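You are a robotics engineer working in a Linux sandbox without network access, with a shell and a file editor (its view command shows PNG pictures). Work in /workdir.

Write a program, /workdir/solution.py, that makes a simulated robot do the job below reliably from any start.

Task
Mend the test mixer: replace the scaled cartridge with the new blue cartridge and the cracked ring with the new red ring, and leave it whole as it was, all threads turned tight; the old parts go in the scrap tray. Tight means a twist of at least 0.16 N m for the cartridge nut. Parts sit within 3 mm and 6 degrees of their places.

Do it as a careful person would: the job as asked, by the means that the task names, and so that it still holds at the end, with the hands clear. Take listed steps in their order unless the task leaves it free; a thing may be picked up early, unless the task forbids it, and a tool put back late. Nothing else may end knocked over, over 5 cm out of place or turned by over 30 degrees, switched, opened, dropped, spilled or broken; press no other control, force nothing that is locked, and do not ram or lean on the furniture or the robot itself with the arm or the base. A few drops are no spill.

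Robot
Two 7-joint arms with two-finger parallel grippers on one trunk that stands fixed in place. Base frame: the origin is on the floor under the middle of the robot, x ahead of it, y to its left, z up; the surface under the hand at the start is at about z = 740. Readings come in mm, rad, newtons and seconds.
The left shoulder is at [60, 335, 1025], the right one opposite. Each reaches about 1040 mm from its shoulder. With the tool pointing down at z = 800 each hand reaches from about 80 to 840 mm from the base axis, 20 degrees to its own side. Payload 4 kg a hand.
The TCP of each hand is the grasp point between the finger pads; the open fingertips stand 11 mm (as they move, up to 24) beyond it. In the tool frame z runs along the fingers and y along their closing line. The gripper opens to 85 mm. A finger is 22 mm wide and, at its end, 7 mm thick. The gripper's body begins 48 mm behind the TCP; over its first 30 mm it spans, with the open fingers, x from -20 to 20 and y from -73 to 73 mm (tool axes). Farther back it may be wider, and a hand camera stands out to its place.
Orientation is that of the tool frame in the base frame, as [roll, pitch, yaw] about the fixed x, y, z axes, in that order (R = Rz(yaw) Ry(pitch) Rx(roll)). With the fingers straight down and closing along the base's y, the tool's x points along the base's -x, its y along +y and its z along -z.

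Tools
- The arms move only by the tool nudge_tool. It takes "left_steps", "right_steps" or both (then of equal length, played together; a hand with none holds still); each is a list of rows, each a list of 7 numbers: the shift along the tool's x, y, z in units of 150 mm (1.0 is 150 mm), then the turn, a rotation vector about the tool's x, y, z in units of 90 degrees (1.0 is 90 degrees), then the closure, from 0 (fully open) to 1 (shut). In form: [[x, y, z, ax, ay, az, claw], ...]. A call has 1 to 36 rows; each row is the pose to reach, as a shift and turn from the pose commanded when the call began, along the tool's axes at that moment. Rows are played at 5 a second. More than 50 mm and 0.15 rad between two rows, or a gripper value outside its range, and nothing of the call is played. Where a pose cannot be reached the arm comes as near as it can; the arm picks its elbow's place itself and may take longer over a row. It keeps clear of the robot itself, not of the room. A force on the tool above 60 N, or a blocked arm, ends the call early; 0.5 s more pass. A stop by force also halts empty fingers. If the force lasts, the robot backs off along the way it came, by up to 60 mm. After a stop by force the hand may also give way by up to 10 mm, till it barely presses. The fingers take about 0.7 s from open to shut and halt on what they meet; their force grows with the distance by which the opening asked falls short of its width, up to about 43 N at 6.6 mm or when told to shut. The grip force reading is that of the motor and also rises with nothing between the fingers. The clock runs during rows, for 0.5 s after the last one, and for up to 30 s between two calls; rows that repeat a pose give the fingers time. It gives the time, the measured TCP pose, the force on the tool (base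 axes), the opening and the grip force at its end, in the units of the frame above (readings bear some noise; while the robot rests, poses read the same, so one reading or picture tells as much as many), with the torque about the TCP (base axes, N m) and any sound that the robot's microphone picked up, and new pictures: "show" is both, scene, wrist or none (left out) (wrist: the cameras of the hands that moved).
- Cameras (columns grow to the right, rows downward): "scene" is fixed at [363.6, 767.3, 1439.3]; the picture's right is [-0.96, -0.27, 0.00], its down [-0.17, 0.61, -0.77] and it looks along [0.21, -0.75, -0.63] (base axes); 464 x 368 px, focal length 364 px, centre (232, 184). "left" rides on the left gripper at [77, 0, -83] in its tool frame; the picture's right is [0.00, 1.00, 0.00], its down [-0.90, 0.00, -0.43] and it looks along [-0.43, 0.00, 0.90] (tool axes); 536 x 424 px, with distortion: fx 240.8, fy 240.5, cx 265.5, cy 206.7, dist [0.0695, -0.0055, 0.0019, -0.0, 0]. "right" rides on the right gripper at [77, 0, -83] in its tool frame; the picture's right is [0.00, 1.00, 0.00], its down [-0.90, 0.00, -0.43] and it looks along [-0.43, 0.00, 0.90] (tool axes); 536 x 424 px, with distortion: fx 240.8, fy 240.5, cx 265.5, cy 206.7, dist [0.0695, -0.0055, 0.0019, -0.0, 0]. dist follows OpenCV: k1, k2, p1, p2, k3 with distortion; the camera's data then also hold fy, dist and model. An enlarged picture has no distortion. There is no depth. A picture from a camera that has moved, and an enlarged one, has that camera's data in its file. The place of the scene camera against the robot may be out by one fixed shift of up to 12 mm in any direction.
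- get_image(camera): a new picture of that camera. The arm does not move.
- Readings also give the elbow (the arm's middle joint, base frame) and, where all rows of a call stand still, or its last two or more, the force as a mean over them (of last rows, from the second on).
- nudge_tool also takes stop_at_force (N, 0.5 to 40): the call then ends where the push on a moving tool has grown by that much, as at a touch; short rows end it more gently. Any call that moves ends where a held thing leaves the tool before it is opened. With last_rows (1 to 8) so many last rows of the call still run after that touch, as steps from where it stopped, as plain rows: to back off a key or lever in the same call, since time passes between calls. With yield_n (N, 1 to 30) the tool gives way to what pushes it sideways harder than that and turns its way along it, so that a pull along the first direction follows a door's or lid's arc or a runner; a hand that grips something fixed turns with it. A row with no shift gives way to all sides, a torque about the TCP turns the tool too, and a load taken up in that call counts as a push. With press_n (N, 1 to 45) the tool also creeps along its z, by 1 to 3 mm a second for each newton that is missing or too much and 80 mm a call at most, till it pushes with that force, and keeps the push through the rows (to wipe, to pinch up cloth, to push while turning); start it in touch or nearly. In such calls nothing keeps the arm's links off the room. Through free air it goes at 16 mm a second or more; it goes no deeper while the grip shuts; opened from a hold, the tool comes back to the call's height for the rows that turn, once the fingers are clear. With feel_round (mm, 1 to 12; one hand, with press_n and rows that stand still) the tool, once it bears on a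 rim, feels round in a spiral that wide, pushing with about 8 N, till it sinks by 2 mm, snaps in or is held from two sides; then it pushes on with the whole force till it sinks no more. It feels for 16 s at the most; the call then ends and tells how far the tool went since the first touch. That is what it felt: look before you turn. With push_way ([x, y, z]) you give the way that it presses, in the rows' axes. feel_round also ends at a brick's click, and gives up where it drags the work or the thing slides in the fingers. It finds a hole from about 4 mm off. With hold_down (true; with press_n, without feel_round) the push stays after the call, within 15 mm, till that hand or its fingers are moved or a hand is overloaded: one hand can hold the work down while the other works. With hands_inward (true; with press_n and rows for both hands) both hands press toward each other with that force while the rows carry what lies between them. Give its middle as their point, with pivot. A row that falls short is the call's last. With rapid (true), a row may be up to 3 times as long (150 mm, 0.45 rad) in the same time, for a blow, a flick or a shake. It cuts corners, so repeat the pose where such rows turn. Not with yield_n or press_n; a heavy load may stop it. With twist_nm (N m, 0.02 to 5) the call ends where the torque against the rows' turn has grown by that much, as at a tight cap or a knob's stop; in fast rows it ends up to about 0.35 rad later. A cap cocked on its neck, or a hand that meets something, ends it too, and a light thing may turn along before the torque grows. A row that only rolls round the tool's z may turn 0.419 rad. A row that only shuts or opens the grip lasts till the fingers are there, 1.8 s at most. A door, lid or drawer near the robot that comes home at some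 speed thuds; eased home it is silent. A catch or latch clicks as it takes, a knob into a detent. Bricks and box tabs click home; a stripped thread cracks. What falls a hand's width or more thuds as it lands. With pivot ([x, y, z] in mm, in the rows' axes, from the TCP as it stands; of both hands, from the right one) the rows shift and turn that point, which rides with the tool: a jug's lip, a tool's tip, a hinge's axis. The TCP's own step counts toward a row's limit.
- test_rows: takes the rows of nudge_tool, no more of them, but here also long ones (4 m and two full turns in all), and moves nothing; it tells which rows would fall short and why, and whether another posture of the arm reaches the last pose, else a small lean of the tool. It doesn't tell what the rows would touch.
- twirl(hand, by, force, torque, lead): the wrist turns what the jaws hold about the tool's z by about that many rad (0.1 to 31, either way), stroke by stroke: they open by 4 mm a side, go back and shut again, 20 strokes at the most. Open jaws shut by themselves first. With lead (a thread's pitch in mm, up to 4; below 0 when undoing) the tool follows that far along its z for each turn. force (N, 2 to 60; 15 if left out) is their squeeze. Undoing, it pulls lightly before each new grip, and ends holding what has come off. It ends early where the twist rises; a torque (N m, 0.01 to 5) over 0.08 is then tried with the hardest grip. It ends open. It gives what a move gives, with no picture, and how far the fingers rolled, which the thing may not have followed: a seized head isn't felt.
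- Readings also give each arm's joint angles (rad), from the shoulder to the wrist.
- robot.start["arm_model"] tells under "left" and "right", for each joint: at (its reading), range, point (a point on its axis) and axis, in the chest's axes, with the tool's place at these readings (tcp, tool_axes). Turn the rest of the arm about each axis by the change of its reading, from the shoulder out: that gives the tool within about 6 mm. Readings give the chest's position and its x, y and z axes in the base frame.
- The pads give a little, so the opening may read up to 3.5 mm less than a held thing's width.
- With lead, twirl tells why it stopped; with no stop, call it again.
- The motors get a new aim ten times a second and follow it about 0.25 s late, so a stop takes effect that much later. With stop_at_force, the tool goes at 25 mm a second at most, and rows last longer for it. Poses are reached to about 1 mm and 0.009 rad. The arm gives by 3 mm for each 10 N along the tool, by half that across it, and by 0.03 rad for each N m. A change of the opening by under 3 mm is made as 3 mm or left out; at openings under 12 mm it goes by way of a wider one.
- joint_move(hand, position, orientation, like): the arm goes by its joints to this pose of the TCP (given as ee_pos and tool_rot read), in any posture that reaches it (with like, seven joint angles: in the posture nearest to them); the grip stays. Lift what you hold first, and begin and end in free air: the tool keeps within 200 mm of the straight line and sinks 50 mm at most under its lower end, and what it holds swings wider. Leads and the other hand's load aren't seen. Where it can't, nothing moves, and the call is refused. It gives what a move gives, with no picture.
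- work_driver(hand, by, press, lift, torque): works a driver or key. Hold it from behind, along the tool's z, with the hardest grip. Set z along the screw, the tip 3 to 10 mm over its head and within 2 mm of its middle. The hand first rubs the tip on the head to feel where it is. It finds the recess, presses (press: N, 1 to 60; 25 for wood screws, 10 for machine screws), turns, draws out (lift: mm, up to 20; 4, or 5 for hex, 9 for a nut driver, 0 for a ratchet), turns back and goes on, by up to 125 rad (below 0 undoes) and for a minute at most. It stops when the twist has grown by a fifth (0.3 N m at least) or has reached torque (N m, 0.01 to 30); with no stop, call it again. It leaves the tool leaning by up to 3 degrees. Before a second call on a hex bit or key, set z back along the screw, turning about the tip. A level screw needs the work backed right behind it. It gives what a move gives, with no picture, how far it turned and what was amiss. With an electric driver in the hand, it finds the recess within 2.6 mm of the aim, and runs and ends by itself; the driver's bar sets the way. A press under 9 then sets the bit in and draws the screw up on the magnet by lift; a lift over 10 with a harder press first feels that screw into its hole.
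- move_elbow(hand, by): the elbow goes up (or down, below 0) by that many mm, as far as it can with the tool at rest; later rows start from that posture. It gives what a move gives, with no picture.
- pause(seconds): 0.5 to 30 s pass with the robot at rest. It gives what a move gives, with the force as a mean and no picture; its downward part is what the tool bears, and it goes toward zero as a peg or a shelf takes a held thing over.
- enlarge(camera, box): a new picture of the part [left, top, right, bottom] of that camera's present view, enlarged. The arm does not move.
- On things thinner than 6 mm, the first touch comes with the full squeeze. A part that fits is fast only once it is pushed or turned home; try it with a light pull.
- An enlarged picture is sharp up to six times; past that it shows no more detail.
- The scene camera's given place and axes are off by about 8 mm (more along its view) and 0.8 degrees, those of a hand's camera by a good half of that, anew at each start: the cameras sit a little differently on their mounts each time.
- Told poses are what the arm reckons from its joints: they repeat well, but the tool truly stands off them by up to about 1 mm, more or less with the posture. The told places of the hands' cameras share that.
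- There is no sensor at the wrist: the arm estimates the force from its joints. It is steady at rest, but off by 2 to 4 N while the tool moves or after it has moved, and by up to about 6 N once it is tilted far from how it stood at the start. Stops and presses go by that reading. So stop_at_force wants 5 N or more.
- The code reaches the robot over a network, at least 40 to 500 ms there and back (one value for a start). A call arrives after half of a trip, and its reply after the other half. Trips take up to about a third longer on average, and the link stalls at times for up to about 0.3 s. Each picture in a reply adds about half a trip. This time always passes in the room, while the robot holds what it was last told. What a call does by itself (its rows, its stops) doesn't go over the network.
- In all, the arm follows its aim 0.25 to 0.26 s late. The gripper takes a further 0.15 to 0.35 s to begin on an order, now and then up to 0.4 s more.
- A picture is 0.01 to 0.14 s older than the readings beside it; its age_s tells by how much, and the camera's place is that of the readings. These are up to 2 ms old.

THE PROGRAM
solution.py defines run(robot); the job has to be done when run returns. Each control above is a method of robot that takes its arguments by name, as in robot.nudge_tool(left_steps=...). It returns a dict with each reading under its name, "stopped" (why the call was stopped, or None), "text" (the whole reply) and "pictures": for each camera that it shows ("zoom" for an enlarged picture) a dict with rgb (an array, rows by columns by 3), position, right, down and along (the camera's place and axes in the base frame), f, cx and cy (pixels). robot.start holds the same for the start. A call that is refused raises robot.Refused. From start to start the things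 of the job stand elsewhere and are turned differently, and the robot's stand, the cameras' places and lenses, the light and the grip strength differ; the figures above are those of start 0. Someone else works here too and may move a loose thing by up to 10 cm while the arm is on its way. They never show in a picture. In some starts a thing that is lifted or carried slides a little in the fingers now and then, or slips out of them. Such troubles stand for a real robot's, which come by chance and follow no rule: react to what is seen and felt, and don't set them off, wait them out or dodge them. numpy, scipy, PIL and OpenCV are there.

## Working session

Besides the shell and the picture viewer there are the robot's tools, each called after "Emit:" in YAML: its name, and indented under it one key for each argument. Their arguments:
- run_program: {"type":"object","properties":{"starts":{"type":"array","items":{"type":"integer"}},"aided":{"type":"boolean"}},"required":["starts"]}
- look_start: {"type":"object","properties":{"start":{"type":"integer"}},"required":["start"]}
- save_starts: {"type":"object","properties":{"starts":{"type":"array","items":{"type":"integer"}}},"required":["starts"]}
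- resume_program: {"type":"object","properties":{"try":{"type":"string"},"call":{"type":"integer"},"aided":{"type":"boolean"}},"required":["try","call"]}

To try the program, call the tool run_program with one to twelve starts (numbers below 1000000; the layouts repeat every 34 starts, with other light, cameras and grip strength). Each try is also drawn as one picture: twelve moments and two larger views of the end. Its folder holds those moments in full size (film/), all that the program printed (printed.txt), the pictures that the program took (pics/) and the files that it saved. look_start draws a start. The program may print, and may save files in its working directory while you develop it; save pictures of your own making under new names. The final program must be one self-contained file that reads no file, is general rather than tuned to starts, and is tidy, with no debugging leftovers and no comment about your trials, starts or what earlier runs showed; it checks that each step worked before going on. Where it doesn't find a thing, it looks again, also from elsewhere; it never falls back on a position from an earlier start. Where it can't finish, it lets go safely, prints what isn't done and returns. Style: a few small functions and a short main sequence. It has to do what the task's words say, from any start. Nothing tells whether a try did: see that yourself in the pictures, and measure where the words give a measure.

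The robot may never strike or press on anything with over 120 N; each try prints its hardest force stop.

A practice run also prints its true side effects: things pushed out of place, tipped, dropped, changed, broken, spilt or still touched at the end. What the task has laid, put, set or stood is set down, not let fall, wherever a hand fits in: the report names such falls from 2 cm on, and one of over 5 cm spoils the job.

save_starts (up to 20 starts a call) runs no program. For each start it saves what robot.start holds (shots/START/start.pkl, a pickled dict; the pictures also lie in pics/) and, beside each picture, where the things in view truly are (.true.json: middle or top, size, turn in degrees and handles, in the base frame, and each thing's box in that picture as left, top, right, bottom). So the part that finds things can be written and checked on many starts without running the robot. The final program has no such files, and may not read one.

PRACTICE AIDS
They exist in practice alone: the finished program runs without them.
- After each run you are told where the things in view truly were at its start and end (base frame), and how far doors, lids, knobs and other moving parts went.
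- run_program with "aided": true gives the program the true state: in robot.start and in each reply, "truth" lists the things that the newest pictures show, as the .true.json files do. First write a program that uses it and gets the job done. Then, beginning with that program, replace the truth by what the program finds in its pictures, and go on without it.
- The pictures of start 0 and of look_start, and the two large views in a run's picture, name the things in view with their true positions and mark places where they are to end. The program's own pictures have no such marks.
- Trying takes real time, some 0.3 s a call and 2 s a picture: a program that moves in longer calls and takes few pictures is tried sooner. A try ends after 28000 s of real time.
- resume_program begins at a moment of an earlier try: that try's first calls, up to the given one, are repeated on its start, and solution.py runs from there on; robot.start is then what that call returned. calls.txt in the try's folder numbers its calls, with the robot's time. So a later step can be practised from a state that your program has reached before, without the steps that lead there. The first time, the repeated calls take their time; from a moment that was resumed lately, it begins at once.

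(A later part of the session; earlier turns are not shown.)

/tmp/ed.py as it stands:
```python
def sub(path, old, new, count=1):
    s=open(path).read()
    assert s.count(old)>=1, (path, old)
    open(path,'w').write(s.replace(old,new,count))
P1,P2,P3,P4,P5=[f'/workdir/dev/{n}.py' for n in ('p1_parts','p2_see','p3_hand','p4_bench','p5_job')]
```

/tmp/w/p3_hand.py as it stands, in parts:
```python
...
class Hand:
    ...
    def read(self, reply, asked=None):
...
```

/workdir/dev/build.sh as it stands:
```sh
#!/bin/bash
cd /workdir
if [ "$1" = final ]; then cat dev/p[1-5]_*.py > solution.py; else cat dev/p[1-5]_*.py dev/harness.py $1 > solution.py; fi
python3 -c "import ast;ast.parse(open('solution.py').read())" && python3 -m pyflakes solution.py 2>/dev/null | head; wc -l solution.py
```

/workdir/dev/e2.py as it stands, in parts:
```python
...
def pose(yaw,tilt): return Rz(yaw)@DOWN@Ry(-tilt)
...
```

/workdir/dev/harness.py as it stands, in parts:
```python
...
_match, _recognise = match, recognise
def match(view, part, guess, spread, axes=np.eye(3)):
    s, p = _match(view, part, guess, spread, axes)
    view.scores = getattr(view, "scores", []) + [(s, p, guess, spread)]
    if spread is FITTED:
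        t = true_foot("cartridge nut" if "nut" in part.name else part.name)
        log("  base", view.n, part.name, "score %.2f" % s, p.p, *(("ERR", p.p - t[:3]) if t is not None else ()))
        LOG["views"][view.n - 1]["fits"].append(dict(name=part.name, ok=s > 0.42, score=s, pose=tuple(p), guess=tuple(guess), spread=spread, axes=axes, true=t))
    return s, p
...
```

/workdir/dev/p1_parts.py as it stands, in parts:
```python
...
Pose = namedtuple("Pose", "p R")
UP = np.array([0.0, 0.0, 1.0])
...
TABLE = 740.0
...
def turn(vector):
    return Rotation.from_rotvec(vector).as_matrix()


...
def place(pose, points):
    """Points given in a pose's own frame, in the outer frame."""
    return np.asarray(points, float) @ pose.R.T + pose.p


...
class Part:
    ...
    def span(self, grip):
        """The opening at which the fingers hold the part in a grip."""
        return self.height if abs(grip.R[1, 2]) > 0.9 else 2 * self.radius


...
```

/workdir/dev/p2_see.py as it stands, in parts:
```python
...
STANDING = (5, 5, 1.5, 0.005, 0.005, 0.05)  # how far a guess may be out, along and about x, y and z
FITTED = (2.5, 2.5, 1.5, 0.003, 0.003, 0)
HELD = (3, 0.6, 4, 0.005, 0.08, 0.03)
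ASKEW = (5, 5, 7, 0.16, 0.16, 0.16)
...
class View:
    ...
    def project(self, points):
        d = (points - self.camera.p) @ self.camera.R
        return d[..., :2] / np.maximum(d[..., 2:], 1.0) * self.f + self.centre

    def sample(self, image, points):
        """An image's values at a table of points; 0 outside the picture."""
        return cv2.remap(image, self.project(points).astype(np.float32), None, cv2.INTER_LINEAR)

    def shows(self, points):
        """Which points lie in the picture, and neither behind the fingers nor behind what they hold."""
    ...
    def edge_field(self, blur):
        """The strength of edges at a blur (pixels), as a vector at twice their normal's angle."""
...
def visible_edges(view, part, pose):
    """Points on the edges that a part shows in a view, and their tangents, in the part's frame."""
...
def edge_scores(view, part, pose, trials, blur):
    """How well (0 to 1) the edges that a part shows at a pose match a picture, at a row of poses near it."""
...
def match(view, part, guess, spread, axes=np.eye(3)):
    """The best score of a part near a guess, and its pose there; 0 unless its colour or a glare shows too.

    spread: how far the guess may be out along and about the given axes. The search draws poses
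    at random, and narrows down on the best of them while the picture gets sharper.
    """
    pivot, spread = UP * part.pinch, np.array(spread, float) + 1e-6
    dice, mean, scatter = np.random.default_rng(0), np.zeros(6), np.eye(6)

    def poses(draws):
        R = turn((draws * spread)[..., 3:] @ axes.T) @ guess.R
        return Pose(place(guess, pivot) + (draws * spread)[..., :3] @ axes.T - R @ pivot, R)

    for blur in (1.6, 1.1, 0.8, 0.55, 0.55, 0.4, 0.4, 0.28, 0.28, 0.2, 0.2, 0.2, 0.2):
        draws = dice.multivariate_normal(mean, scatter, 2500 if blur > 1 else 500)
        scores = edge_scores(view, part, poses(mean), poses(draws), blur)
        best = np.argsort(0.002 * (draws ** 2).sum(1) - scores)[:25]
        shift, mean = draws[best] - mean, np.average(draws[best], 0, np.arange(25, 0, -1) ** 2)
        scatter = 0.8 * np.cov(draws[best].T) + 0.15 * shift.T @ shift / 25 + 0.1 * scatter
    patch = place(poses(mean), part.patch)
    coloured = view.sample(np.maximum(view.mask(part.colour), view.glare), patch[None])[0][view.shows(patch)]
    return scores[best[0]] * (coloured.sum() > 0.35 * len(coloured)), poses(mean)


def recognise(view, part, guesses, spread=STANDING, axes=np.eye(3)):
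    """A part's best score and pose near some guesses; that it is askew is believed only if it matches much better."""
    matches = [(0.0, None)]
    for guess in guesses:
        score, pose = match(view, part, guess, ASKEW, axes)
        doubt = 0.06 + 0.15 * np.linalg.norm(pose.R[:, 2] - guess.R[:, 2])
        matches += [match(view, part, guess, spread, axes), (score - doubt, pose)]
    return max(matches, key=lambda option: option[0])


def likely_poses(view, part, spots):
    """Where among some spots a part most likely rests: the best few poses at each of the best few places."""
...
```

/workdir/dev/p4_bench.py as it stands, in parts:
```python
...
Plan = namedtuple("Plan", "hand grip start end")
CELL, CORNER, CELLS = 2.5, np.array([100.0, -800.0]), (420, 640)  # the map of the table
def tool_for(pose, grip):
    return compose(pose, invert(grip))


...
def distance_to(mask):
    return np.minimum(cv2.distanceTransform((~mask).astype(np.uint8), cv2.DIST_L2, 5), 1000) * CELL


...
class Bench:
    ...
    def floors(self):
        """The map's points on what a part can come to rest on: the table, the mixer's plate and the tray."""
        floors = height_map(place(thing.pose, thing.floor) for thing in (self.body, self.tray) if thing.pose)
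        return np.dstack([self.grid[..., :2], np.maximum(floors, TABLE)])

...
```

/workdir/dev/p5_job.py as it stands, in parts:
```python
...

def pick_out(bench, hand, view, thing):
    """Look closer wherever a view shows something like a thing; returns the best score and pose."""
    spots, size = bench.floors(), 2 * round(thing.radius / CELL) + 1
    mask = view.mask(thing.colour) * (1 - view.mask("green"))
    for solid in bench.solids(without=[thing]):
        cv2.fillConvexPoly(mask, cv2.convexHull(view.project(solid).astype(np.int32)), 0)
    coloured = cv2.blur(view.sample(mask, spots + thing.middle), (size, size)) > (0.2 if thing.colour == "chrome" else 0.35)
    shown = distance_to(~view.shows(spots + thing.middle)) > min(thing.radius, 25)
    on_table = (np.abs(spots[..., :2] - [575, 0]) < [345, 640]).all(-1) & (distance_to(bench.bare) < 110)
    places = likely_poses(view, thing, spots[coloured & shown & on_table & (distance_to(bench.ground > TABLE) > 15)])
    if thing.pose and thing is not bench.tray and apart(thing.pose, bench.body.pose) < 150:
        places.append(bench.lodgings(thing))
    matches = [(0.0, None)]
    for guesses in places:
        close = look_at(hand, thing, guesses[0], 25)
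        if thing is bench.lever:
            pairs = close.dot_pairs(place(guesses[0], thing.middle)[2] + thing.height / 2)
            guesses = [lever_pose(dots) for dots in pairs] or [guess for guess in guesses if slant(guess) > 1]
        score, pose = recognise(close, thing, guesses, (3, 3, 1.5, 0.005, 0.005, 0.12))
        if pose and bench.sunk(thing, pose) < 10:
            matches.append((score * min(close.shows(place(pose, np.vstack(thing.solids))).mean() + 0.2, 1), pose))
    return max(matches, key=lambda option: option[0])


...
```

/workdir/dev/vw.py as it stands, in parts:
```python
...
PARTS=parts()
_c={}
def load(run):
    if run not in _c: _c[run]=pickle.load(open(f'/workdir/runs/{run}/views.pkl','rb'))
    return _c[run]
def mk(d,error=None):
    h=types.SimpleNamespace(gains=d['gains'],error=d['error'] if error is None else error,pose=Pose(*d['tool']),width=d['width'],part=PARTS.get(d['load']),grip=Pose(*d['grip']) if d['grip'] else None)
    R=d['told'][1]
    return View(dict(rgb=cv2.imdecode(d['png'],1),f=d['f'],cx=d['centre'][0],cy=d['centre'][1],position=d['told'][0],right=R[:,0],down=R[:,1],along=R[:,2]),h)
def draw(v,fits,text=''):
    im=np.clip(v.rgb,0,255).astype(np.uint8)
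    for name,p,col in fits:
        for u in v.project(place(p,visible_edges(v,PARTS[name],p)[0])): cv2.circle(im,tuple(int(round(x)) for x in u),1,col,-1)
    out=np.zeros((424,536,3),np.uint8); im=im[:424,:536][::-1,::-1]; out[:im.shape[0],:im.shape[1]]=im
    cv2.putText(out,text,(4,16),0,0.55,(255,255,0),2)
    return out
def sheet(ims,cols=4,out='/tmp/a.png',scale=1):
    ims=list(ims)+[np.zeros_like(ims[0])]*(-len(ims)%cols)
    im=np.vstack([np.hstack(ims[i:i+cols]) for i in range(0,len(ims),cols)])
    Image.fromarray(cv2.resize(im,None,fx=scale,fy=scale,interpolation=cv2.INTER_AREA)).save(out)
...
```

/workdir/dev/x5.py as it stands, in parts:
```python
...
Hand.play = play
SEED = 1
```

```bash
cd /workdir && cat > /tmp/w/acc.py <<'EOF'
import sys,os,glob,collections,random
sys.argv=['x']
exec(open('/workdir/dev/vw.py').read().split("if __name__")[0])
rows=[r for r in pickle.load(open('/tmp/w/rows.pkl','rb')) if r['kind'] in('near','held') and r['err']<10 and r['run'][:3] in('022','027','029','026')]
random.seed(0); random.shuffle(rows)
G=collections.defaultdict(list)
for r in rows:
    f=r['f']; k=(r['name'],r['kind'] if tuple(f['spread'])!=FITTED else 'base','lying' if 0.5<r['tilt']<2.5 else 'up')
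    if len(G[k])>=30: continue
    v=mk(r['d']); part=PARTS[r['name']]; old=Pose(*f['pose'])
    s,p=match(v,part,Pose(*f['guess']),f['spread'],f['axes'])
    t=f['true']; m=UP*part.pinch
    eo,en=[np.linalg.norm((q.p-t[:3])[:2]) if t is not None and t[3]<2 else np.nan for q in(old,p)]
    G[k].append((f['score'],s,np.linalg.norm(place(p,m)-place(old,m)),np.degrees(np.linalg.norm(p.R[:,2]-old.R[:,2])),eo,en))
    if s<0.5 or G[k][-1][2]>1.5: print(r['run'],r['n'],k,np.array(G[k][-1]))
for k,v in sorted(G.items()):
    v=np.array(v); print('%-40s %2d'%(' '.join(k),len(v)),'score old',np.percentile(v[:,0],[0,50]),'new',np.percentile(v[:,1],[0,50]),'shift',np.percentile(v[:,2],[50,100]),'deg',np.percentile(v[:,3],[50,100]),'err',np.nanmean(v[:,4:],0))
EOF
time python3 /tmp/w/acc.py 2>&1 | grep -v Warn
```

```text
  v=np.array(v); print('%-40s %2d'%(' '.join(k),len(v)),'score old',np.percentile(v[:,0],[0,50]),'new',np.percentile(v[:,1],[0,50]),'shift',np.percentile(v[:,2],[50,100]),'deg',np.percentile(v[:,3],[50,100]),'err',np.nanmean(v[:,4:],0))
027_start5 46 ('cartridge nut', 'held', 'lying') [0.67 0.67 1.99 1.18  nan  nan]
026_start11 28 ('blue cartridge', 'near', 'lying') [0.57 0.64 2.96 0.32  nan  nan]
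027_start5 40 ('cartridge nut', 'near', 'up') [0.67 0.67 2.83 4.89  nan  nan]
027_start19 35 ('cartridge nut', 'near', 'up') [0.59 0.62 1.55 0.07 0.39 0.89]
027_start9 75 ('cartridge nut', 'near', 'lying') [0.67 0.72 2.12 0.36  nan  nan]
027_start9 53 ('scaled cartridge', 'near', 'up') [0.63 0.55 1.62 0.24 0.75 1.4 ]
027_start1 35 ('shroud', 'held', 'lying') [0.53 0.56 4.3  5.79  nan  nan]
027_start13 26 ('lever', 'held', 'up') [0.53 0.5  5.47 1.13  nan  nan]
026_start4 36 ('blue cartridge', 'near', 'up') [0.73 0.7  1.94 0.24 0.78 0.86]
027_start9 90 ('shroud', 'near', 'up') [0.6  0.4  4.97 7.99 0.61 8.49]
022_start45 55 ('cartridge nut', 'base', 'up') [0.46 0.47 0.84 0.09 0.51 0.44]
027_start13 61 ('cartridge nut', 'near', 'up') [0.8  0.83 3.01 6.28  nan  nan]
027_start1 52 ('blue cartridge', 'near', 'up') [ 0.77  0.   31.38 12.76  0.9   2.54]
027_start1 51 ('blue cartridge', 'near', 'up') [ 0.74  0.   20.2  31.7   1.54  7.3 ]
022_start36 41 ('blue cartridge', 'held', 'up') [0.59 0.45 4.23 4.45 0.51 1.3 ]
022_start45 37 ('scaled cartridge', 'held', 'up') [0.57 0.43 4.73 3.18 1.19 2.04]
027_start3 71 ('lever', 'held', 'lying') [0.68 0.68 1.95 6.72  nan  nan]
022_start36 50 ('red ring', 'near', 'up') [0.68 0.69 1.7  0.32 0.34 0.97]
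027_start19 69 ('cartridge nut', 'base', 'up') [0.47 0.49 0.96 0.06 0.3  0.62]
026_start11 30 ('blue cartridge', 'near', 'lying') [0.56 0.62 2.22 0.16  nan  nan]
026_start35 41 ('blue cartridge', 'held', 'up') [0.61 0.68 1.87 0.39 1.2  3.16]
027_start5 116 ('cartridge nut', 'base', 'up') [0.48 0.5  1.73 0.05 0.64 0.69]
029_start113 38 ('scaled cartridge', 'held', 'up') [0.6  0.44 4.03 4.18 2.33 1.8 ]
027_start5 52 ('scaled cartridge', 'held', 'up') [0.63 0.46 4.1  3.33 1.12 1.36]
blue cartridge base up                   30 score old [0.66 0.71] new [0.64 0.69] shift [0.2  0.58] deg [0.04 0.15] err [0.7  0.69]
blue cartridge held lying                24 score old [0.53 0.59] new [0.58 0.69] shift [0.15 0.76] deg [0.13 0.68] err [nan nan]
blue cartridge held up                   30 score old [0.57 0.68] new [0.45 0.69] shift [0.14 4.23] deg [0.15 4.45] err [0.93 1.02]
blue cartridge near lying                30 score old [0.51 0.57] new [0.62 0.66] shift [0.1  2.96] deg [0.14 0.41] err [nan nan]
blue cartridge near up                   30 score old [0.64 0.72] new [0.   0.71] shift [ 0.18 31.38] deg [ 0.05 31.7 ] err [0.8  1.03]
cartridge nut base up                    30 score old [0.46 0.55] new [0.47 0.57] shift [0.52 1.73] deg [0.07 0.75] err [0.62 0.67]
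cartridge nut held lying                  4 score old [0.67 0.71] new [0.67 0.71] shift [0.15 1.99] deg [0.4  1.18] err [nan nan]
cartridge nut held up                    30 score old [0.69 0.76] new [0.72 0.77] shift [0.14 0.75] deg [0.11 1.05] err [0.84 0.82]
cartridge nut near lying                  9 score old [0.6  0.67] new [0.61 0.72] shift [0.58 2.12] deg [0.32 1.26] err [nan nan]
cartridge nut near up                    30 score old [0.57 0.73] new [0.57 0.76] shift [0.22 3.01] deg [0.1  6.28] err [0.69 0.73]
cracked ring held up                     28 score old [0.66 0.71] new [0.68 0.72] shift [0.15 0.98] deg [0.2  2.08] err [1.04 1.04]
cracked ring near up                     30 score old [0.7  0.79] new [0.71 0.8 ] shift [0.11 0.41] deg [0.08 0.2 ] err [1.   0.99]
lever held lying                          7 score old [0.59 0.62] new [0.64 0.68] shift [0.41 1.95] deg [0.12 6.72] err [nan nan]
lever held up                            30 score old [0.51 0.72] new [0.5  0.73] shift [0.17 5.47] deg [0.29 1.16] err [0.88 0.79]
lever near up                            30 score old [0.63 0.71] new [0.61 0.71] shift [0.1  0.32] deg [0.08 0.4 ] err [0.78 0.8 ]
nut with its ring base up                 4 score old [0.59 0.6 ] new [0.59 0.65] shift [0.55 1.  ] deg [0.11 0.23] err [0.65 0.72]
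red ring held up                         25 score old [0.64 0.77] new [0.63 0.77] shift [0.08 1.31] deg [0.12 2.19] err [0.89 0.88]
red ring near up                         30 score old [0.66 0.8 ] new [0.68 0.82] shift [0.29 1.7 ] deg [0.08 0.32] err [0.82 0.81]
scaled cartridge held lying               3 score old [0.48 0.5 ] new [0.57 0.58] shift [0.19 0.34] deg [0.34 0.55] err [nan nan]
scaled cartridge held up                 30 score old [0.57 0.65] new [0.43 0.65] shift [0.13 4.73] deg [0.19 4.18] err [1.13 1.09]
scaled cartridge near lying               9 score old [0.46 0.55] new [0.56 0.62] shift [0.14 1.  ] deg [0.15 0.31] err [nan nan]
scaled cartridge near up                 30 score old [0.6  0.65] new [0.55 0.65] shift [0.09 1.62] deg [0.06 0.27] err [1.03 1.07]
scrap tray near up                       30 score old [0.52 0.62] new [0.52 0.63] shift [0.02 0.13] deg [0.02 0.07] err [1.23 1.23]
shroud base up                           29 score old [0.49 0.57] new [0.54 0.58] shift [0.09 0.69] deg [0.04 0.61] err [0.58 0.61]
shroud held lying                         2 score old [0.53 0.64] new [0.56 0.66] shift [2.15 4.3 ] deg [2.9  5.79] err [nan nan]
shroud held up                           30 score old [0.63 0.71] new [0.63 0.71] shift [0.07 0.3 ] deg [0.06 0.64] err [0.75 0.75]
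shroud near lying                         4 score old [0.51 0.6 ] new [0.56 0.64] shift [0.05 0.09] deg [0.06 0.08] err [nan nan]
shroud near up                           30 score old [0.55 0.62] new [0.4  0.62] shift [0.1  4.97] deg [0.07 7.99] err [0.74 1.03]
real	3m19.198s
user	3m57.159s
sys	0m3.533s
```

```bash
cd /workdir && cat > /tmp/w/cmp.py <<'EOF'
import sys,os,glob,collections,random
args=sys.argv[1:]; sys.argv=['x']
exec(open('/workdir/dev/vw.py').read().split("if __name__")[0])
ims=[]
for a in args:
    if '_' in a: run=a; continue
    d=load(run)[int(a)-1]; v=mk(d); f=d['fits'][-1]; part=PARTS[f['name']]
    s,p=match(v,part,Pose(*f['guess']),f['spread'],f['axes']); old=Pose(*f['pose'])
    s2,p2=recognise(v,part,[Pose(*f['guess'])],f['spread'],f['axes'])
    so=edge_scores(v,part,old,Pose(old.p[None],old.R),0.2)[0]
    print(run,a,f['spread'],'old',f['score'],'new score at old pose %.2f new %.2f recognise %.2f'%(so,s,s2),'guess->old',(old.p-f['guess'][0])@f['axes'],'guess->new',(p.p-f['guess'][0])@f['axes'],'rec',(p2.p-f['guess'][0])@f['axes'])
    ims.append(draw(v,[(f['name'],old,(0,255,255)),(f['name'],p,(255,0,255))],f'{run} {a}'))
    _c.clear()
sheet(ims,4)
EOF
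python3 /tmp/w/cmp.py 022_start36 41 022_start45 37 029_start113 38 026_start35 41 027_start13 26 027_start9 90 027_start1 51 027_start9 53
```

```text
022_start36 41 (3, 0.6, 4, 0.005, 0.08, 0.03) old 0.5870920670211148 new score at old pose 0.67 new 0.45 recognise 0.61 guess->old [0.38 0.02 0.65] guess->new [-0.4  -0.03  3.51] rec [0.42 0.03 0.59]
022_start45 37 (3, 0.6, 4, 0.005, 0.08, 0.03) old 0.5695145706831415 new score at old pose 0.60 new 0.43 recognise 0.54 guess->old [0.1  0.76 0.1 ] guess->new [-1.98  0.98  2.97] rec [0.08 0.75 0.21]
029_start113 38 (3, 0.6, 4, 0.005, 0.08, 0.03) old 0.5950082479705885 new score at old pose 0.62 new 0.44 recognise 0.56 guess->old [ 1.9  -1.13  0.44] guess->new [ 1.16 -0.94  3.07] rec [ 1.69 -1.16  0.53]
026_start35 41 (3, 0.6, 4, 0.005, 0.08, 0.03) old 0.6118008353010619 new score at old pose 0.66 new 0.68 recognise 0.68 guess->old [-0.61  0.02  0.89] guess->new [ 0.81  0.45 -0.4 ] rec [ 0.81  0.45 -0.4 ]
027_start13 26 (3, 0.6, 4, 0.005, 0.08, 0.03) old 0.5334086800873536 new score at old pose 0.66 new 0.50 recognise 0.71 guess->old [-1.25 -0.06  0.47] guess->new [ 2.45 -1.1  -3.78] rec [-1.66 -0.07  2.44]
027_start9 90 (5, 5, 1.5, 0.005, 0.005, 0.05) old 0.5986188433207162 new score at old pose 0.68 new 0.40 recognise 0.60 guess->old [-1.63 -7.72 -3.88] guess->new [-0.43  0.67 -0.21] rec [-1.63 -7.72 -3.89]
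027_start1 51 (5, 5, 1.5, 0.005, 0.005, 0.05) old 0.7364992926521412 new score at old pose 0.79 new 0.00 recognise 0.65 guess->old [  3.45 -20.57 -12.5 ] guess->new [  2.96 -14.54  -0.06] rec [  3.16 -20.7  -12.61]
027_start9 53 (5, 5, 1.5, 0.005, 0.005, 0.05) old 0.6292640817003184 new score at old pose 0.60 new 0.55 recognise 0.57 guess->old [ 0.2  -0.35 -2.81] guess->new [ 0.41 -0.97 -1.38] rec [ 0.05 -0.   -3.04]
```

View /tmp/a.png

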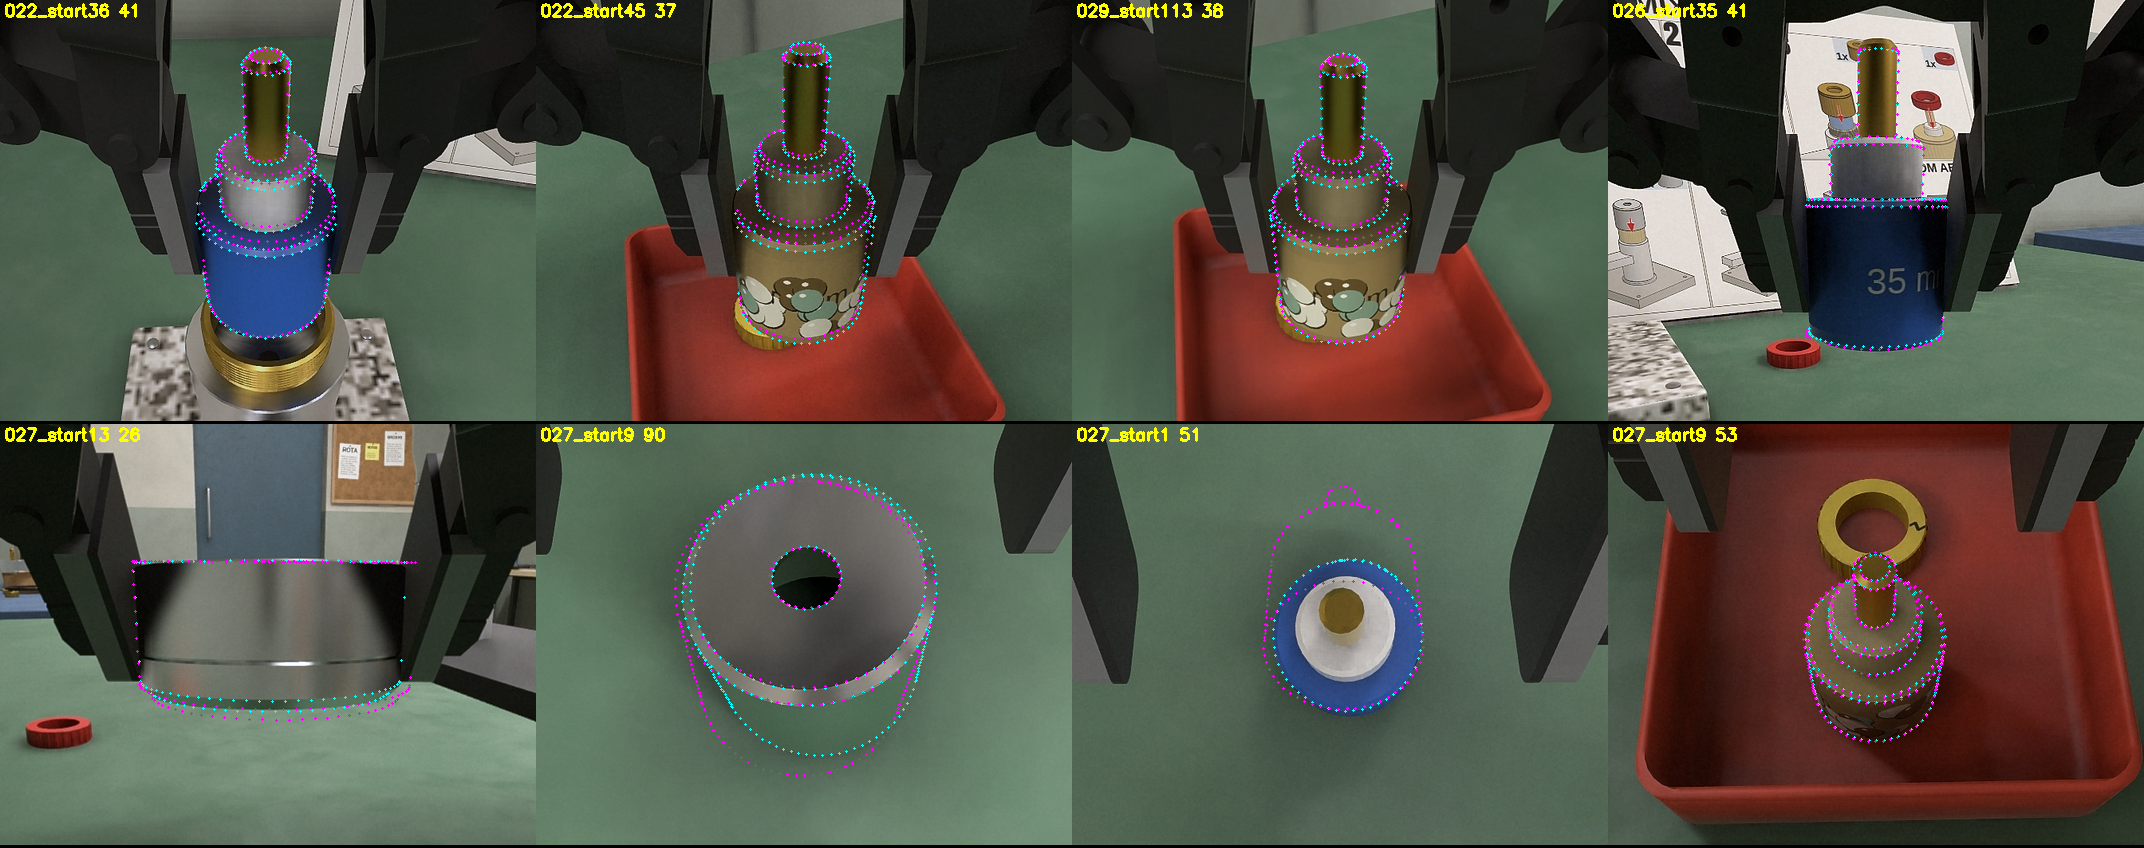

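```bash
cd /workdir && cat > /tmp/w/var.py <<'EOF'
import sys,os,glob,collections,random
sys.argv=['x']
os.environ['OMP_NUM_THREADS']='1'; os.environ['OPENBLAS_NUM_THREADS']='1'
exec(open('/workdir/dev/vw.py').read().split("if __name__")[0])
cv2.setNumThreads(1)
def es(view, part, pose, trials, blur, power):
    points, tangents = visible_edges(view, part, pose)
    if len(points) < 40: return np.zeros(len(trials.p))
    scale = view.f / np.linalg.norm(view.camera.p - place(pose, UP * part.pinch))
    pixels = view.project(place(pose, points))
    along = view.project(place(pose, points + 0.1 * tangents)) - pixels
    double = 2 * np.arctan2(along[:, 0], -along[:, 1])
    weights = np.maximum(1 - cdist(pixels, pixels) / (2.5 * scale), 0).sum(1)**-power
    edges = view.sample(view.edge_field(blur * scale), points @ trials.R.swapaxes(-1, -2) + trials.p[:, None])
    return (edges[..., 0] * np.cos(double) + edges[..., 1] * np.sin(double)) @ weights / weights.sum()
def mt(view, part, guess, spread, axes, blurs, pw):
    pivot, spread = UP * part.pinch, np.array(spread, float) + 1e-6
    dice, mean, scatter = np.random.default_rng(0), np.zeros(6), np.eye(6)
    def poses(draws):
        R = turn((draws * spread)[..., 3:] @ axes.T) @ guess.R
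        return Pose(place(guess, pivot) + (draws * spread)[..., :3] @ axes.T - R @ pivot, R)
    for k,blur in enumerate(blurs):
        draws = dice.multivariate_normal(mean, scatter, 2500 if k<2 else 500)
        scores = es(view, part, poses(mean), poses(draws), blur, pw(blur))
        best = np.argsort(0.002 * (draws ** 2).sum(1) - scores)[:25]
        shift, mean = draws[best] - mean, np.average(draws[best], 0, np.arange(25, 0, -1) ** 2)
        scatter = 0.8 * np.cov(draws[best].T) + 0.15 * shift.T @ shift / 25 + 0.1 * scatter
    p=poses(mean)
    return es(view,part,p,Pose(p.p[None],p.R),0.2,1.0)[0]
B0=(1.6, 1.1, 0.8, 0.55, 0.55, 0.4, 0.4, 0.28, 0.28, 0.2, 0.2, 0.2, 0.2)
B1=(1.0, 0.7, 0.55, 0.55, 0.4, 0.4, 0.4, 0.28, 0.28, 0.2, 0.2, 0.2, 0.2)
B2=(0.7, 0.55, 0.55, 0.4, 0.4, 0.4, 0.28, 0.28, 0.28, 0.2, 0.2, 0.2, 0.2)
V={'plain':(B0,lambda b:0.),'weighted':(B0,lambda b:1.),'fine':(B0,lambda b:float(b<0.5)),'sharp':(B1,lambda b:1.),'sharper':(B2,lambda b:1.)}
rows=[r for r in pickle.load(open('/tmp/w/rows.pkl','rb')) if r['err']<10 and r['run'][:3] in('022','027','029','026','030','025','021') and r['name']!='scrap tray']
random.seed(1); random.shuffle(rows)
G=collections.defaultdict(list)
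for r in rows:
    k=(r['name'].split()[-1],r['kind'] if tuple(r['f']['spread'])!=FITTED else 'base','lying' if 0.5<r['tilt']<2.5 else 'up')
    if k[1]!='askew' and len(G[k])<(80 if k==('cartridge','held','up') else 30): G[k].append(r)
del rows
J=[(k,r) for k,v in G.items() for r in v]
def job(i):
    k,r=J[i]; f=r['f']; v=mk(r['d']); sp=HELD if k[1]=='held' else f['spread']
    return [mt(v,PARTS[r['name']],Pose(*f['guess']),sp,f['axes'],*x) for x in V.values()]
import multiprocessing as mp
print(len(J),flush=True)
with mp.get_context('fork').Pool(2) as p: S=np.array(p.map(job,range(len(J)),8))
pickle.dump(([(k,r['run'],r['n']) for k,r in J],S),open('/tmp/w/var.pkl','wb'))
print(list(V))
for key in sorted(G):
    s=S[[k==key for k,_ in J]]
    if len(s): print('%-30s %3d'%(' '.join(key),len(s)),(s<s.max(1,keepdims=True)-0.06).sum(0),s.mean(0))
print((S<S.max(1,keepdims=True)-0.06).sum(0))
EOF
time python3 /tmp/w/var.py
```

```text
741
['plain', 'weighted', 'fine', 'sharp', 'sharper']
cartridge base up               30 [0 0 0 0 0] [0.7 0.7 0.7 0.7 0.7]
cartridge held lying            30 [0 0 0 0 0] [0.68 0.68 0.68 0.68 0.68]
cartridge held up               80 [1 5 1 0 0] [0.67 0.66 0.67 0.68 0.68]
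cartridge near lying            30 [0 0 0 0 0] [0.67 0.67 0.67 0.67 0.68]
cartridge near up               30 [0 0 0 0 0] [0.67 0.67 0.67 0.67 0.67]
cartridge search lying          30 [0 0 0 0 0] [0.5  0.51 0.51 0.51 0.51]
cartridge search up             30 [0 0 0 0 0] [0.69 0.69 0.69 0.69 0.69]
lever held lying                 7 [0 0 0 0 0] [0.68 0.68 0.68 0.68 0.68]
lever held up                   30 [0 0 0 0 0] [0.72 0.73 0.73 0.73 0.74]
lever near up                   30 [0 0 0 0 0] [0.71 0.71 0.71 0.71 0.71]
lever search up                 30 [0 0 0 0 0] [0.7 0.7 0.7 0.7 0.7]
nut base up                     30 [0 1 0 0 0] [0.58 0.59 0.59 0.59 0.59]
nut held lying                   4 [0 0 0 0 0] [0.7  0.71 0.72 0.72 0.72]
nut held up                     30 [0 0 0 0 0] [0.78 0.78 0.78 0.78 0.78]
nut near lying                   9 [1 0 1 0 0] [0.7  0.71 0.7  0.71 0.72]
nut near up                     30 [0 1 0 0 1] [0.72 0.72 0.72 0.72 0.72]
nut search lying                 8 [0 1 0 1 0] [0.76 0.73 0.76 0.74 0.76]
nut search up                   23 [1 2 1 0 0] [0.7  0.7  0.71 0.71 0.71]
ring base up                     4 [0 0 0 0 0] [0.62 0.64 0.64 0.64 0.64]
ring held up                    30 [0 1 0 0 0] [0.74 0.74 0.74 0.74 0.74]
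ring near up                    30 [0 0 0 0 0] [0.78 0.78 0.78 0.78 0.78]
ring search up                  30 [0 0 0 0 0] [0.85 0.85 0.85 0.85 0.85]
shroud base up                  30 [1 0 0 0 0] [0.58 0.58 0.58 0.58 0.58]
shroud held lying                7 [0 0 0 0 0] [0.6  0.6  0.6  0.61 0.61]
shroud held up                  30 [0 0 0 0 0] [0.71 0.71 0.71 0.71 0.72]
shroud near lying               15 [1 0 0 0 0] [0.6  0.61 0.61 0.61 0.61]
shroud near up                  30 [0 0 0 0 0] [0.66 0.66 0.67 0.66 0.67]
shroud search lying             17 [1 0 1 0 0] [0.57 0.58 0.57 0.58 0.58]
shroud search up                27 [1 0 1 0 1] [0.64 0.64 0.64 0.64 0.64]
[ 7 11  5  1  2]
real	6m18.493s
user	11m50.534s
sys	0m3.354s
```

```bash
cd /workdir && cat > /tmp/w/e3.py <<'EOF'
exec(open('/tmp/ed.py').read())
sub(P2,'''    for blur in (1.6, 1.1, 0.8, 0.55, 0.55, 0.4, 0.4, 0.28, 0.28, 0.2, 0.2, 0.2, 0.2):
        draws = dice.multivariate_normal(mean, scatter, 2500 if blur > 1 else 500)
''','''    for step, blur in enumerate((coarse, 0.7 * coarse, 0.55 * coarse, 0.55, 0.4, 0.4, 0.4, 0.28, 0.28, *[0.2] * 4)):
        draws = dice.multivariate_normal(mean, scatter, 2500 if step < 2 else 500)
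''')
sub(P2,"def match(view, part, guess, spread, axes=np.eye(3)):","def match(view, part, guess, spread, axes=np.eye(3), coarse=1.0):")
sub(P2,'''at random, and narrows down on the best of them while the picture gets sharper.''','''at random, and narrows down on the best of them while the picture gets sharper from a coarse blur.''')
sub(P2,"match(view, part, guess, ASKEW, axes)","match(view, part, guess, ASKEW, axes, coarse=1.6)")
sub('/workdir/dev/harness.py','''def match(view, part, guess, spread, axes=np.eye(3)):
    s, p = _match(view, part, guess, spread, axes)''','''def match(view, part, guess, spread, axes=np.eye(3), coarse=1.0):
    s, p = _match(view, part, guess, spread, axes, coarse)''')
EOF
python3 /tmp/w/e3.py
cat > /tmp/w/acc2.py <<'EOF'
import sys,os,glob,collections,random
sys.argv=['x']
os.environ['OMP_NUM_THREADS']='1'; os.environ['OPENBLAS_NUM_THREADS']='1'
exec(open('/workdir/dev/vw.py').read().split("if __name__")[0])
cv2.setNumThreads(1)
rows=[r for r in pickle.load(open('/tmp/w/rows.pkl','rb')) if r['run'][:3] in('027','029','026','030') and tuple(r['f']['spread'])!=FITTED and r['name']!='scrap tray']
random.seed(2); random.shuffle(rows)
G=collections.defaultdict(list)
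for r in rows:
    k=(r['name'].split()[-1],r['kind'],'lying' if 0.5<r['tilt']<2.5 else 'up','TRUE' if r['err']<10 else 'false')
    if len(G[k])<(30 if k[-1]=='TRUE' else 60): G[k].append(r)
del rows
J=[(k,r) for k,v in G.items() for r in v]
def job(i):
    k,r=J[i]; f=r['f']; v=mk(r['d']); sp=HELD if k[1]=='held' else STANDING if k[1]=='askew' else f['spread']; part=PARTS[r['name']]
    s,p=recognise(v,part,[Pose(*f['guess'])],sp,f['axes']); old=Pose(*f['pose']); m=UP*part.pinch
    if not p: return f['score'],0,0,np.nan,np.nan
    vis=min(v.shows(place(p, np.vstack(part.solids))).mean() + 0.2, 1)
    return f['score'],s,s*vis,np.linalg.norm(place(p,m)-place(old,m)),np.degrees(np.linalg.norm(p.R[:,2]-old.R[:,2]))
import multiprocessing as mp
print(len(J),flush=True)
with mp.get_context('fork').Pool(2) as p: S=np.array(p.map(job,range(len(J)),8))
for key in sorted(G):
    s=S[[k==key for k,_ in J]]; q=[0,10,50] if key[-1]=='TRUE' else [50,90,100]
    if len(s): print('%-34s %3d'%(' '.join(key),len(s)),'old',np.percentile(s[:,0],q),'new',np.percentile(s[:,1],q),'vis',np.percentile(s[:,2],q),'shift',np.nanpercentile(s[:,3],[50,100]))
for (k,r),s in zip(J,S):
    if (k[-1]=='TRUE' and (s[1]<min(s[0]-0.06,0.55) or s[3]>3)) or (k[-1]=='false' and s[2]>0.5): print(r['run'],r['n'],k,s)
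EOF
time python3 /tmp/w/acc2.py 2>&1 | grep -v Warn
```

```text
683
  return _nanquantile_unchecked(
cartridge held lying TRUE           28 old [0.48 0.53 0.59] new [0.56 0.61 0.68] vis [0.56 0.61 0.68] shift [0.17 0.41]
cartridge held up TRUE              30 old [0.6  0.63 0.68] new [0.6  0.66 0.69] vis [0.6  0.66 0.69] shift [0.11 0.61]
cartridge near lying TRUE           30 old [0.47 0.53 0.57] new [0.59 0.63 0.67] vis [0.59 0.63 0.67] shift [0.09 1.43]
cartridge near up TRUE              30 old [0.6  0.64 0.71] new [0.59 0.64 0.71] vis [0.59 0.64 0.71] shift [0.07 0.36]
cartridge search lying TRUE         28 old [0.36 0.44 0.53] new [0.16 0.48 0.58] vis [0.1  0.41 0.58] shift [ 0.46 11.35]
cartridge search lying false        16 old [0.33 0.5  0.58] new [0.34 0.49 0.57] vis [0.33 0.45 0.5 ] shift [ 1.4  15.43]
cartridge search up TRUE            30 old [0.44 0.63 0.7 ] new [0.46 0.63 0.7 ] vis [0.46 0.63 0.7 ] shift [0.17 0.74]
cartridge search up false            2 old [0.31 0.32 0.33] new [0.27 0.3  0.3 ] vis [0.26 0.3  0.3 ] shift [ 9.1  15.88]
lever held lying TRUE                7 old [0.59 0.6  0.62] new [0.67 0.67 0.68] vis [0.63 0.65 0.67] shift [0.33 1.98]
lever held up TRUE                  30 old [0.51 0.64 0.72] new [0.53 0.67 0.73] vis [0.52 0.67 0.73] shift [0.13 1.35]
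lever near up TRUE                  30 old [0.64 0.66 0.7 ] new [0.64 0.66 0.69] vis [0.64 0.66 0.69] shift [0.09 0.24]
lever near up false                  1 old [0.72 0.72 0.72] new [0.77 0.77 0.77] vis [0.77 0.77 0.77] shift [0.05 0.05]
lever search up TRUE                30 old [0.33 0.64 0.75] new [0.3  0.63 0.74] vis [0.3  0.63 0.74] shift [ 0.17 12.09]
lever search up false                3 old [0.52 0.71 0.76] new [0.47 0.7  0.76] vis [0.28 0.66 0.76] shift [0.87 5.67]
nut held lying TRUE                  4 old [0.67 0.68 0.71] new [0.7  0.7  0.72] vis [0.7  0.7  0.72] shift [0.17 3.4 ]
nut held up TRUE                    30 old [0.69 0.71 0.76] new [0.72 0.73 0.78] vis [0.72 0.73 0.78] shift [0.11 0.83]
nut near lying TRUE                  9 old [0.6  0.63 0.67] new [0.59 0.69 0.73] vis [0.59 0.69 0.73] shift [0.41 1.64]
nut near up TRUE                    30 old [0.56 0.6  0.73] new [0.57 0.61 0.76] vis [0.57 0.61 0.76] shift [0.21 3.02]
nut search lying TRUE                8 old [0.72 0.73 0.74] new [0.7  0.74 0.76] vis [0.7  0.74 0.76] shift [2.54 2.82]
nut search lying false               2 old [0.33 0.34 0.34] new [0.25 0.27 0.27] vis [0.25 0.27 0.27] shift [10.6  19.83]
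nut search up TRUE                  22 old [0.49 0.6  0.74] new [0.39 0.64 0.76] vis [0.35 0.64 0.76] shift [ 0.42 14.02]
nut search up false                  3 old [0.31 0.54 0.59] new [0.21 0.26 0.27] vis [0.21 0.26 0.27] shift [11.1  12.62]
ring held up TRUE                   30 old [0.66 0.69 0.75] new [0.69 0.71 0.75] vis [0.66 0.69 0.75] shift [0.17 0.94]
ring near up TRUE                   30 old [0.68 0.69 0.79] new [0.69 0.7  0.81] vis [0.69 0.7  0.81] shift [0.2  0.94]
ring search up TRUE                 30 old [0.7  0.83 0.85] new [0.7  0.82 0.85] vis [0.56 0.79 0.85] shift [0.2  5.14]
ring search up false                 1 old [0.85 0.85 0.85] new [0.85 0.85 0.85] vis [0.7 0.7 0.7] shift [0.14 0.14]
shroud held lying TRUE               7 old [0.52 0.52 0.57] new [0.56 0.56 0.6 ] vis [0.56 0.56 0.6 ] shift [0.1  4.29]
shroud held up TRUE                 30 old [0.56 0.67 0.72] new [0.58 0.68 0.73] vis [0.58 0.68 0.73] shift [0.07 6.57]
shroud near lying TRUE              15 old [0.46 0.48 0.56] new [0.5  0.53 0.61] vis [0.5  0.53 0.61] shift [0.04 2.2 ]
shroud near up TRUE                 30 old [0.55 0.58 0.66] new [0.55 0.6  0.67] vis [0.55 0.6  0.67] shift [0.06 0.41]
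shroud search lying TRUE            17 old [0.32 0.5  0.55] new [0.4  0.52 0.6 ] vis [0.4  0.52 0.6 ] shift [0.25 5.15]
shroud search lying false           60 old [0.45 0.54 0.67] new [0.3  0.39 0.58] vis [0.3  0.38 0.46] shift [ 2.8  23.19]
shroud search up TRUE               27 old [0.49 0.56 0.65] new [0.46 0.59 0.66] vis [0.46 0.59 0.66] shift [0.13 5.2 ]
shroud search up false               3 old [0.34 0.42 0.45] new [0. 0. 0.] vis [0. 0. 0.] shift [nan nan]
030_start11 177 ('lever', 'search', 'up', 'TRUE') [ 0.33  0.3   0.3  12.09 30.27]
027_start5 91 ('cartridge', 'search', 'lying', 'TRUE') [ 0.41  0.53  0.53 11.06 20.54]
026_start35 17 ('cartridge', 'search', 'lying', 'TRUE') [ 0.53  0.52  0.27 11.35  8.58]
027_start1 19 ('cartridge', 'search', 'lying', 'TRUE') [ 0.63  0.16  0.1  10.08 49.24]
027_start7 128 ('cartridge', 'search', 'lying', 'TRUE') [0.69 0.55 0.55 0.23 0.17]
030_start3 19 ('ring', 'search', 'up', 'TRUE') [0.83 0.77 0.56 5.14 1.13]
027_start2 27 ('shroud', 'search', 'up', 'TRUE') [0.84 0.84 0.84 5.2  7.02]
027_start9 89 ('shroud', 'search', 'up', 'TRUE') [0.7  0.72 0.72 4.07 8.33]
030_start13 56 ('shroud', 'held', 'up', 'TRUE') [0.71 0.82 0.82 6.57 3.32]
027_start5 40 ('nut', 'near', 'up', 'TRUE') [0.67 0.65 0.65 3.02 4.77]
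027_start13 61 ('nut', 'near', 'up', 'TRUE') [0.8  0.83 0.83 3.02 6.29]
027_start7 126 ('cartridge', 'search', 'lying', 'false') [0.54 0.5  0.5  0.95 1.01]
027_start0 110 ('nut', 'search', 'up', 'TRUE') [ 0.49  0.39  0.35 14.02  1.69]
027_start10 63 ('nut', 'search', 'up', 'TRUE') [ 0.58  0.64  0.64  7.72 18.22]
027_start5 46 ('nut', 'held', 'lying', 'TRUE') [0.67 0.71 0.71 3.4  6.31]
026_start4 2 ('lever', 'search', 'up', 'false') [0.76 0.76 0.76 0.16 0.02]
030_start20 305 ('shroud', 'search', 'lying', 'TRUE') [0.5  0.57 0.57 5.15 0.97]
027_start1 35 ('shroud', 'held', 'lying', 'TRUE') [0.53 0.56 0.56 4.29 5.78]
027_start13 27 ('lever', 'near', 'up', 'false') [0.72 0.77 0.77 0.05 0.1 ]
027_start14 20 ('ring', 'search', 'up', 'false') [0.85 0.85 0.7  0.14 0.01]
real	2m53.461s
user	5m37.197s
sys	0m1.854s
```

```bash
cd /workdir && awk 'length>120 {print FILENAME": "FNR": "$0}' dev/p[1-5]*.py
```

```text
dev/p4_bench.py: 155:             options += [(first + last + 0.1 * part.span(grip), Plan(hand, grip, tool_for(start, grip), tool_for(end, grip)))
dev/p5_job.py: 81:     coloured = cv2.blur(view.sample(mask, spots + thing.middle), (size, size)) > (0.2 if thing.colour == "chrome" else 0.35)
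```

```bash
cd /workdir && cat > /tmp/w/e4.py <<'EOF'
exec(open('/tmp/ed.py').read())
sub(P4,'''            options += [(first + last + 0.1 * part.span(grip), Plan(hand, grip, tool_for(start, grip), tool_for(end, grip)))
                        for (first, grip, start), (last, end) in zip(holds, ends) if end]
''','''            for (first, grip, start), (last, end) in zip(holds, ends):
                if end:
                    plan = Plan(hand, grip, tool_for(start, grip), tool_for(end, grip))
                    options.append((first + last + 0.1 * part.span(grip), plan))
''')
sub(P5,'''def pick_out(bench, hand, view, thing):
    """Look closer wherever a view shows something like a thing; returns the best score and pose."""
    spots, size = bench.floors(), 2 * round(thing.radius / CELL) + 1
''','''def coloured_spots(bench, view, thing):
    """The spots of the table at which a view shows a thing's colour, and no other known thing."""
    spots, size = bench.floors(), 2 * round(thing.radius / CELL) + 1
''')
sub(P5,'''    coloured = cv2.blur(view.sample(mask, spots + thing.middle), (size, size)) > (0.2 if thing.colour == "chrome" else 0.35)
''','''    least = 0.2 if thing.colour == "chrome" else 0.35  # much of chrome mirrors the table
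    coloured = cv2.blur(view.sample(mask, spots + thing.middle), (size, size)) > least
''')
sub(P5,'''    places = likely_poses(view, thing, spots[coloured & shown & on_table & (distance_to(bench.ground > TABLE) > 15)])
''','''    return spots[coloured & shown & on_table & (distance_to(bench.ground > TABLE) > 15)]


def pick_out(bench, hand, view, thing):
    """Look closer wherever a view shows something like a thing; returns the best score and pose."""
    places = likely_poses(view, thing, coloured_spots(bench, view, thing))
''')
sub(P5,'''            matches.append((score * min(close.shows(place(pose, np.vstack(thing.solids))).mean() + 0.2, 1), pose))
''','''            in_view = close.shows(place(pose, np.vstack(thing.solids))).mean()
            matches.append((score * min(in_view + 0.2, 1), pose))
''')
EOF
python3 /tmp/w/e4.py; sed -i 's/^SEED = 1/SEED = 2/' dev/x5.py; dev/build.sh dev/x5.py; rm /tmp/w/rows.pkl; df -h /workdir | tail -1; du -sh runs
```

```text
1452 solution.py
/dev/vda        252G  8.3G   73G  11% /
6.8G	runs
```

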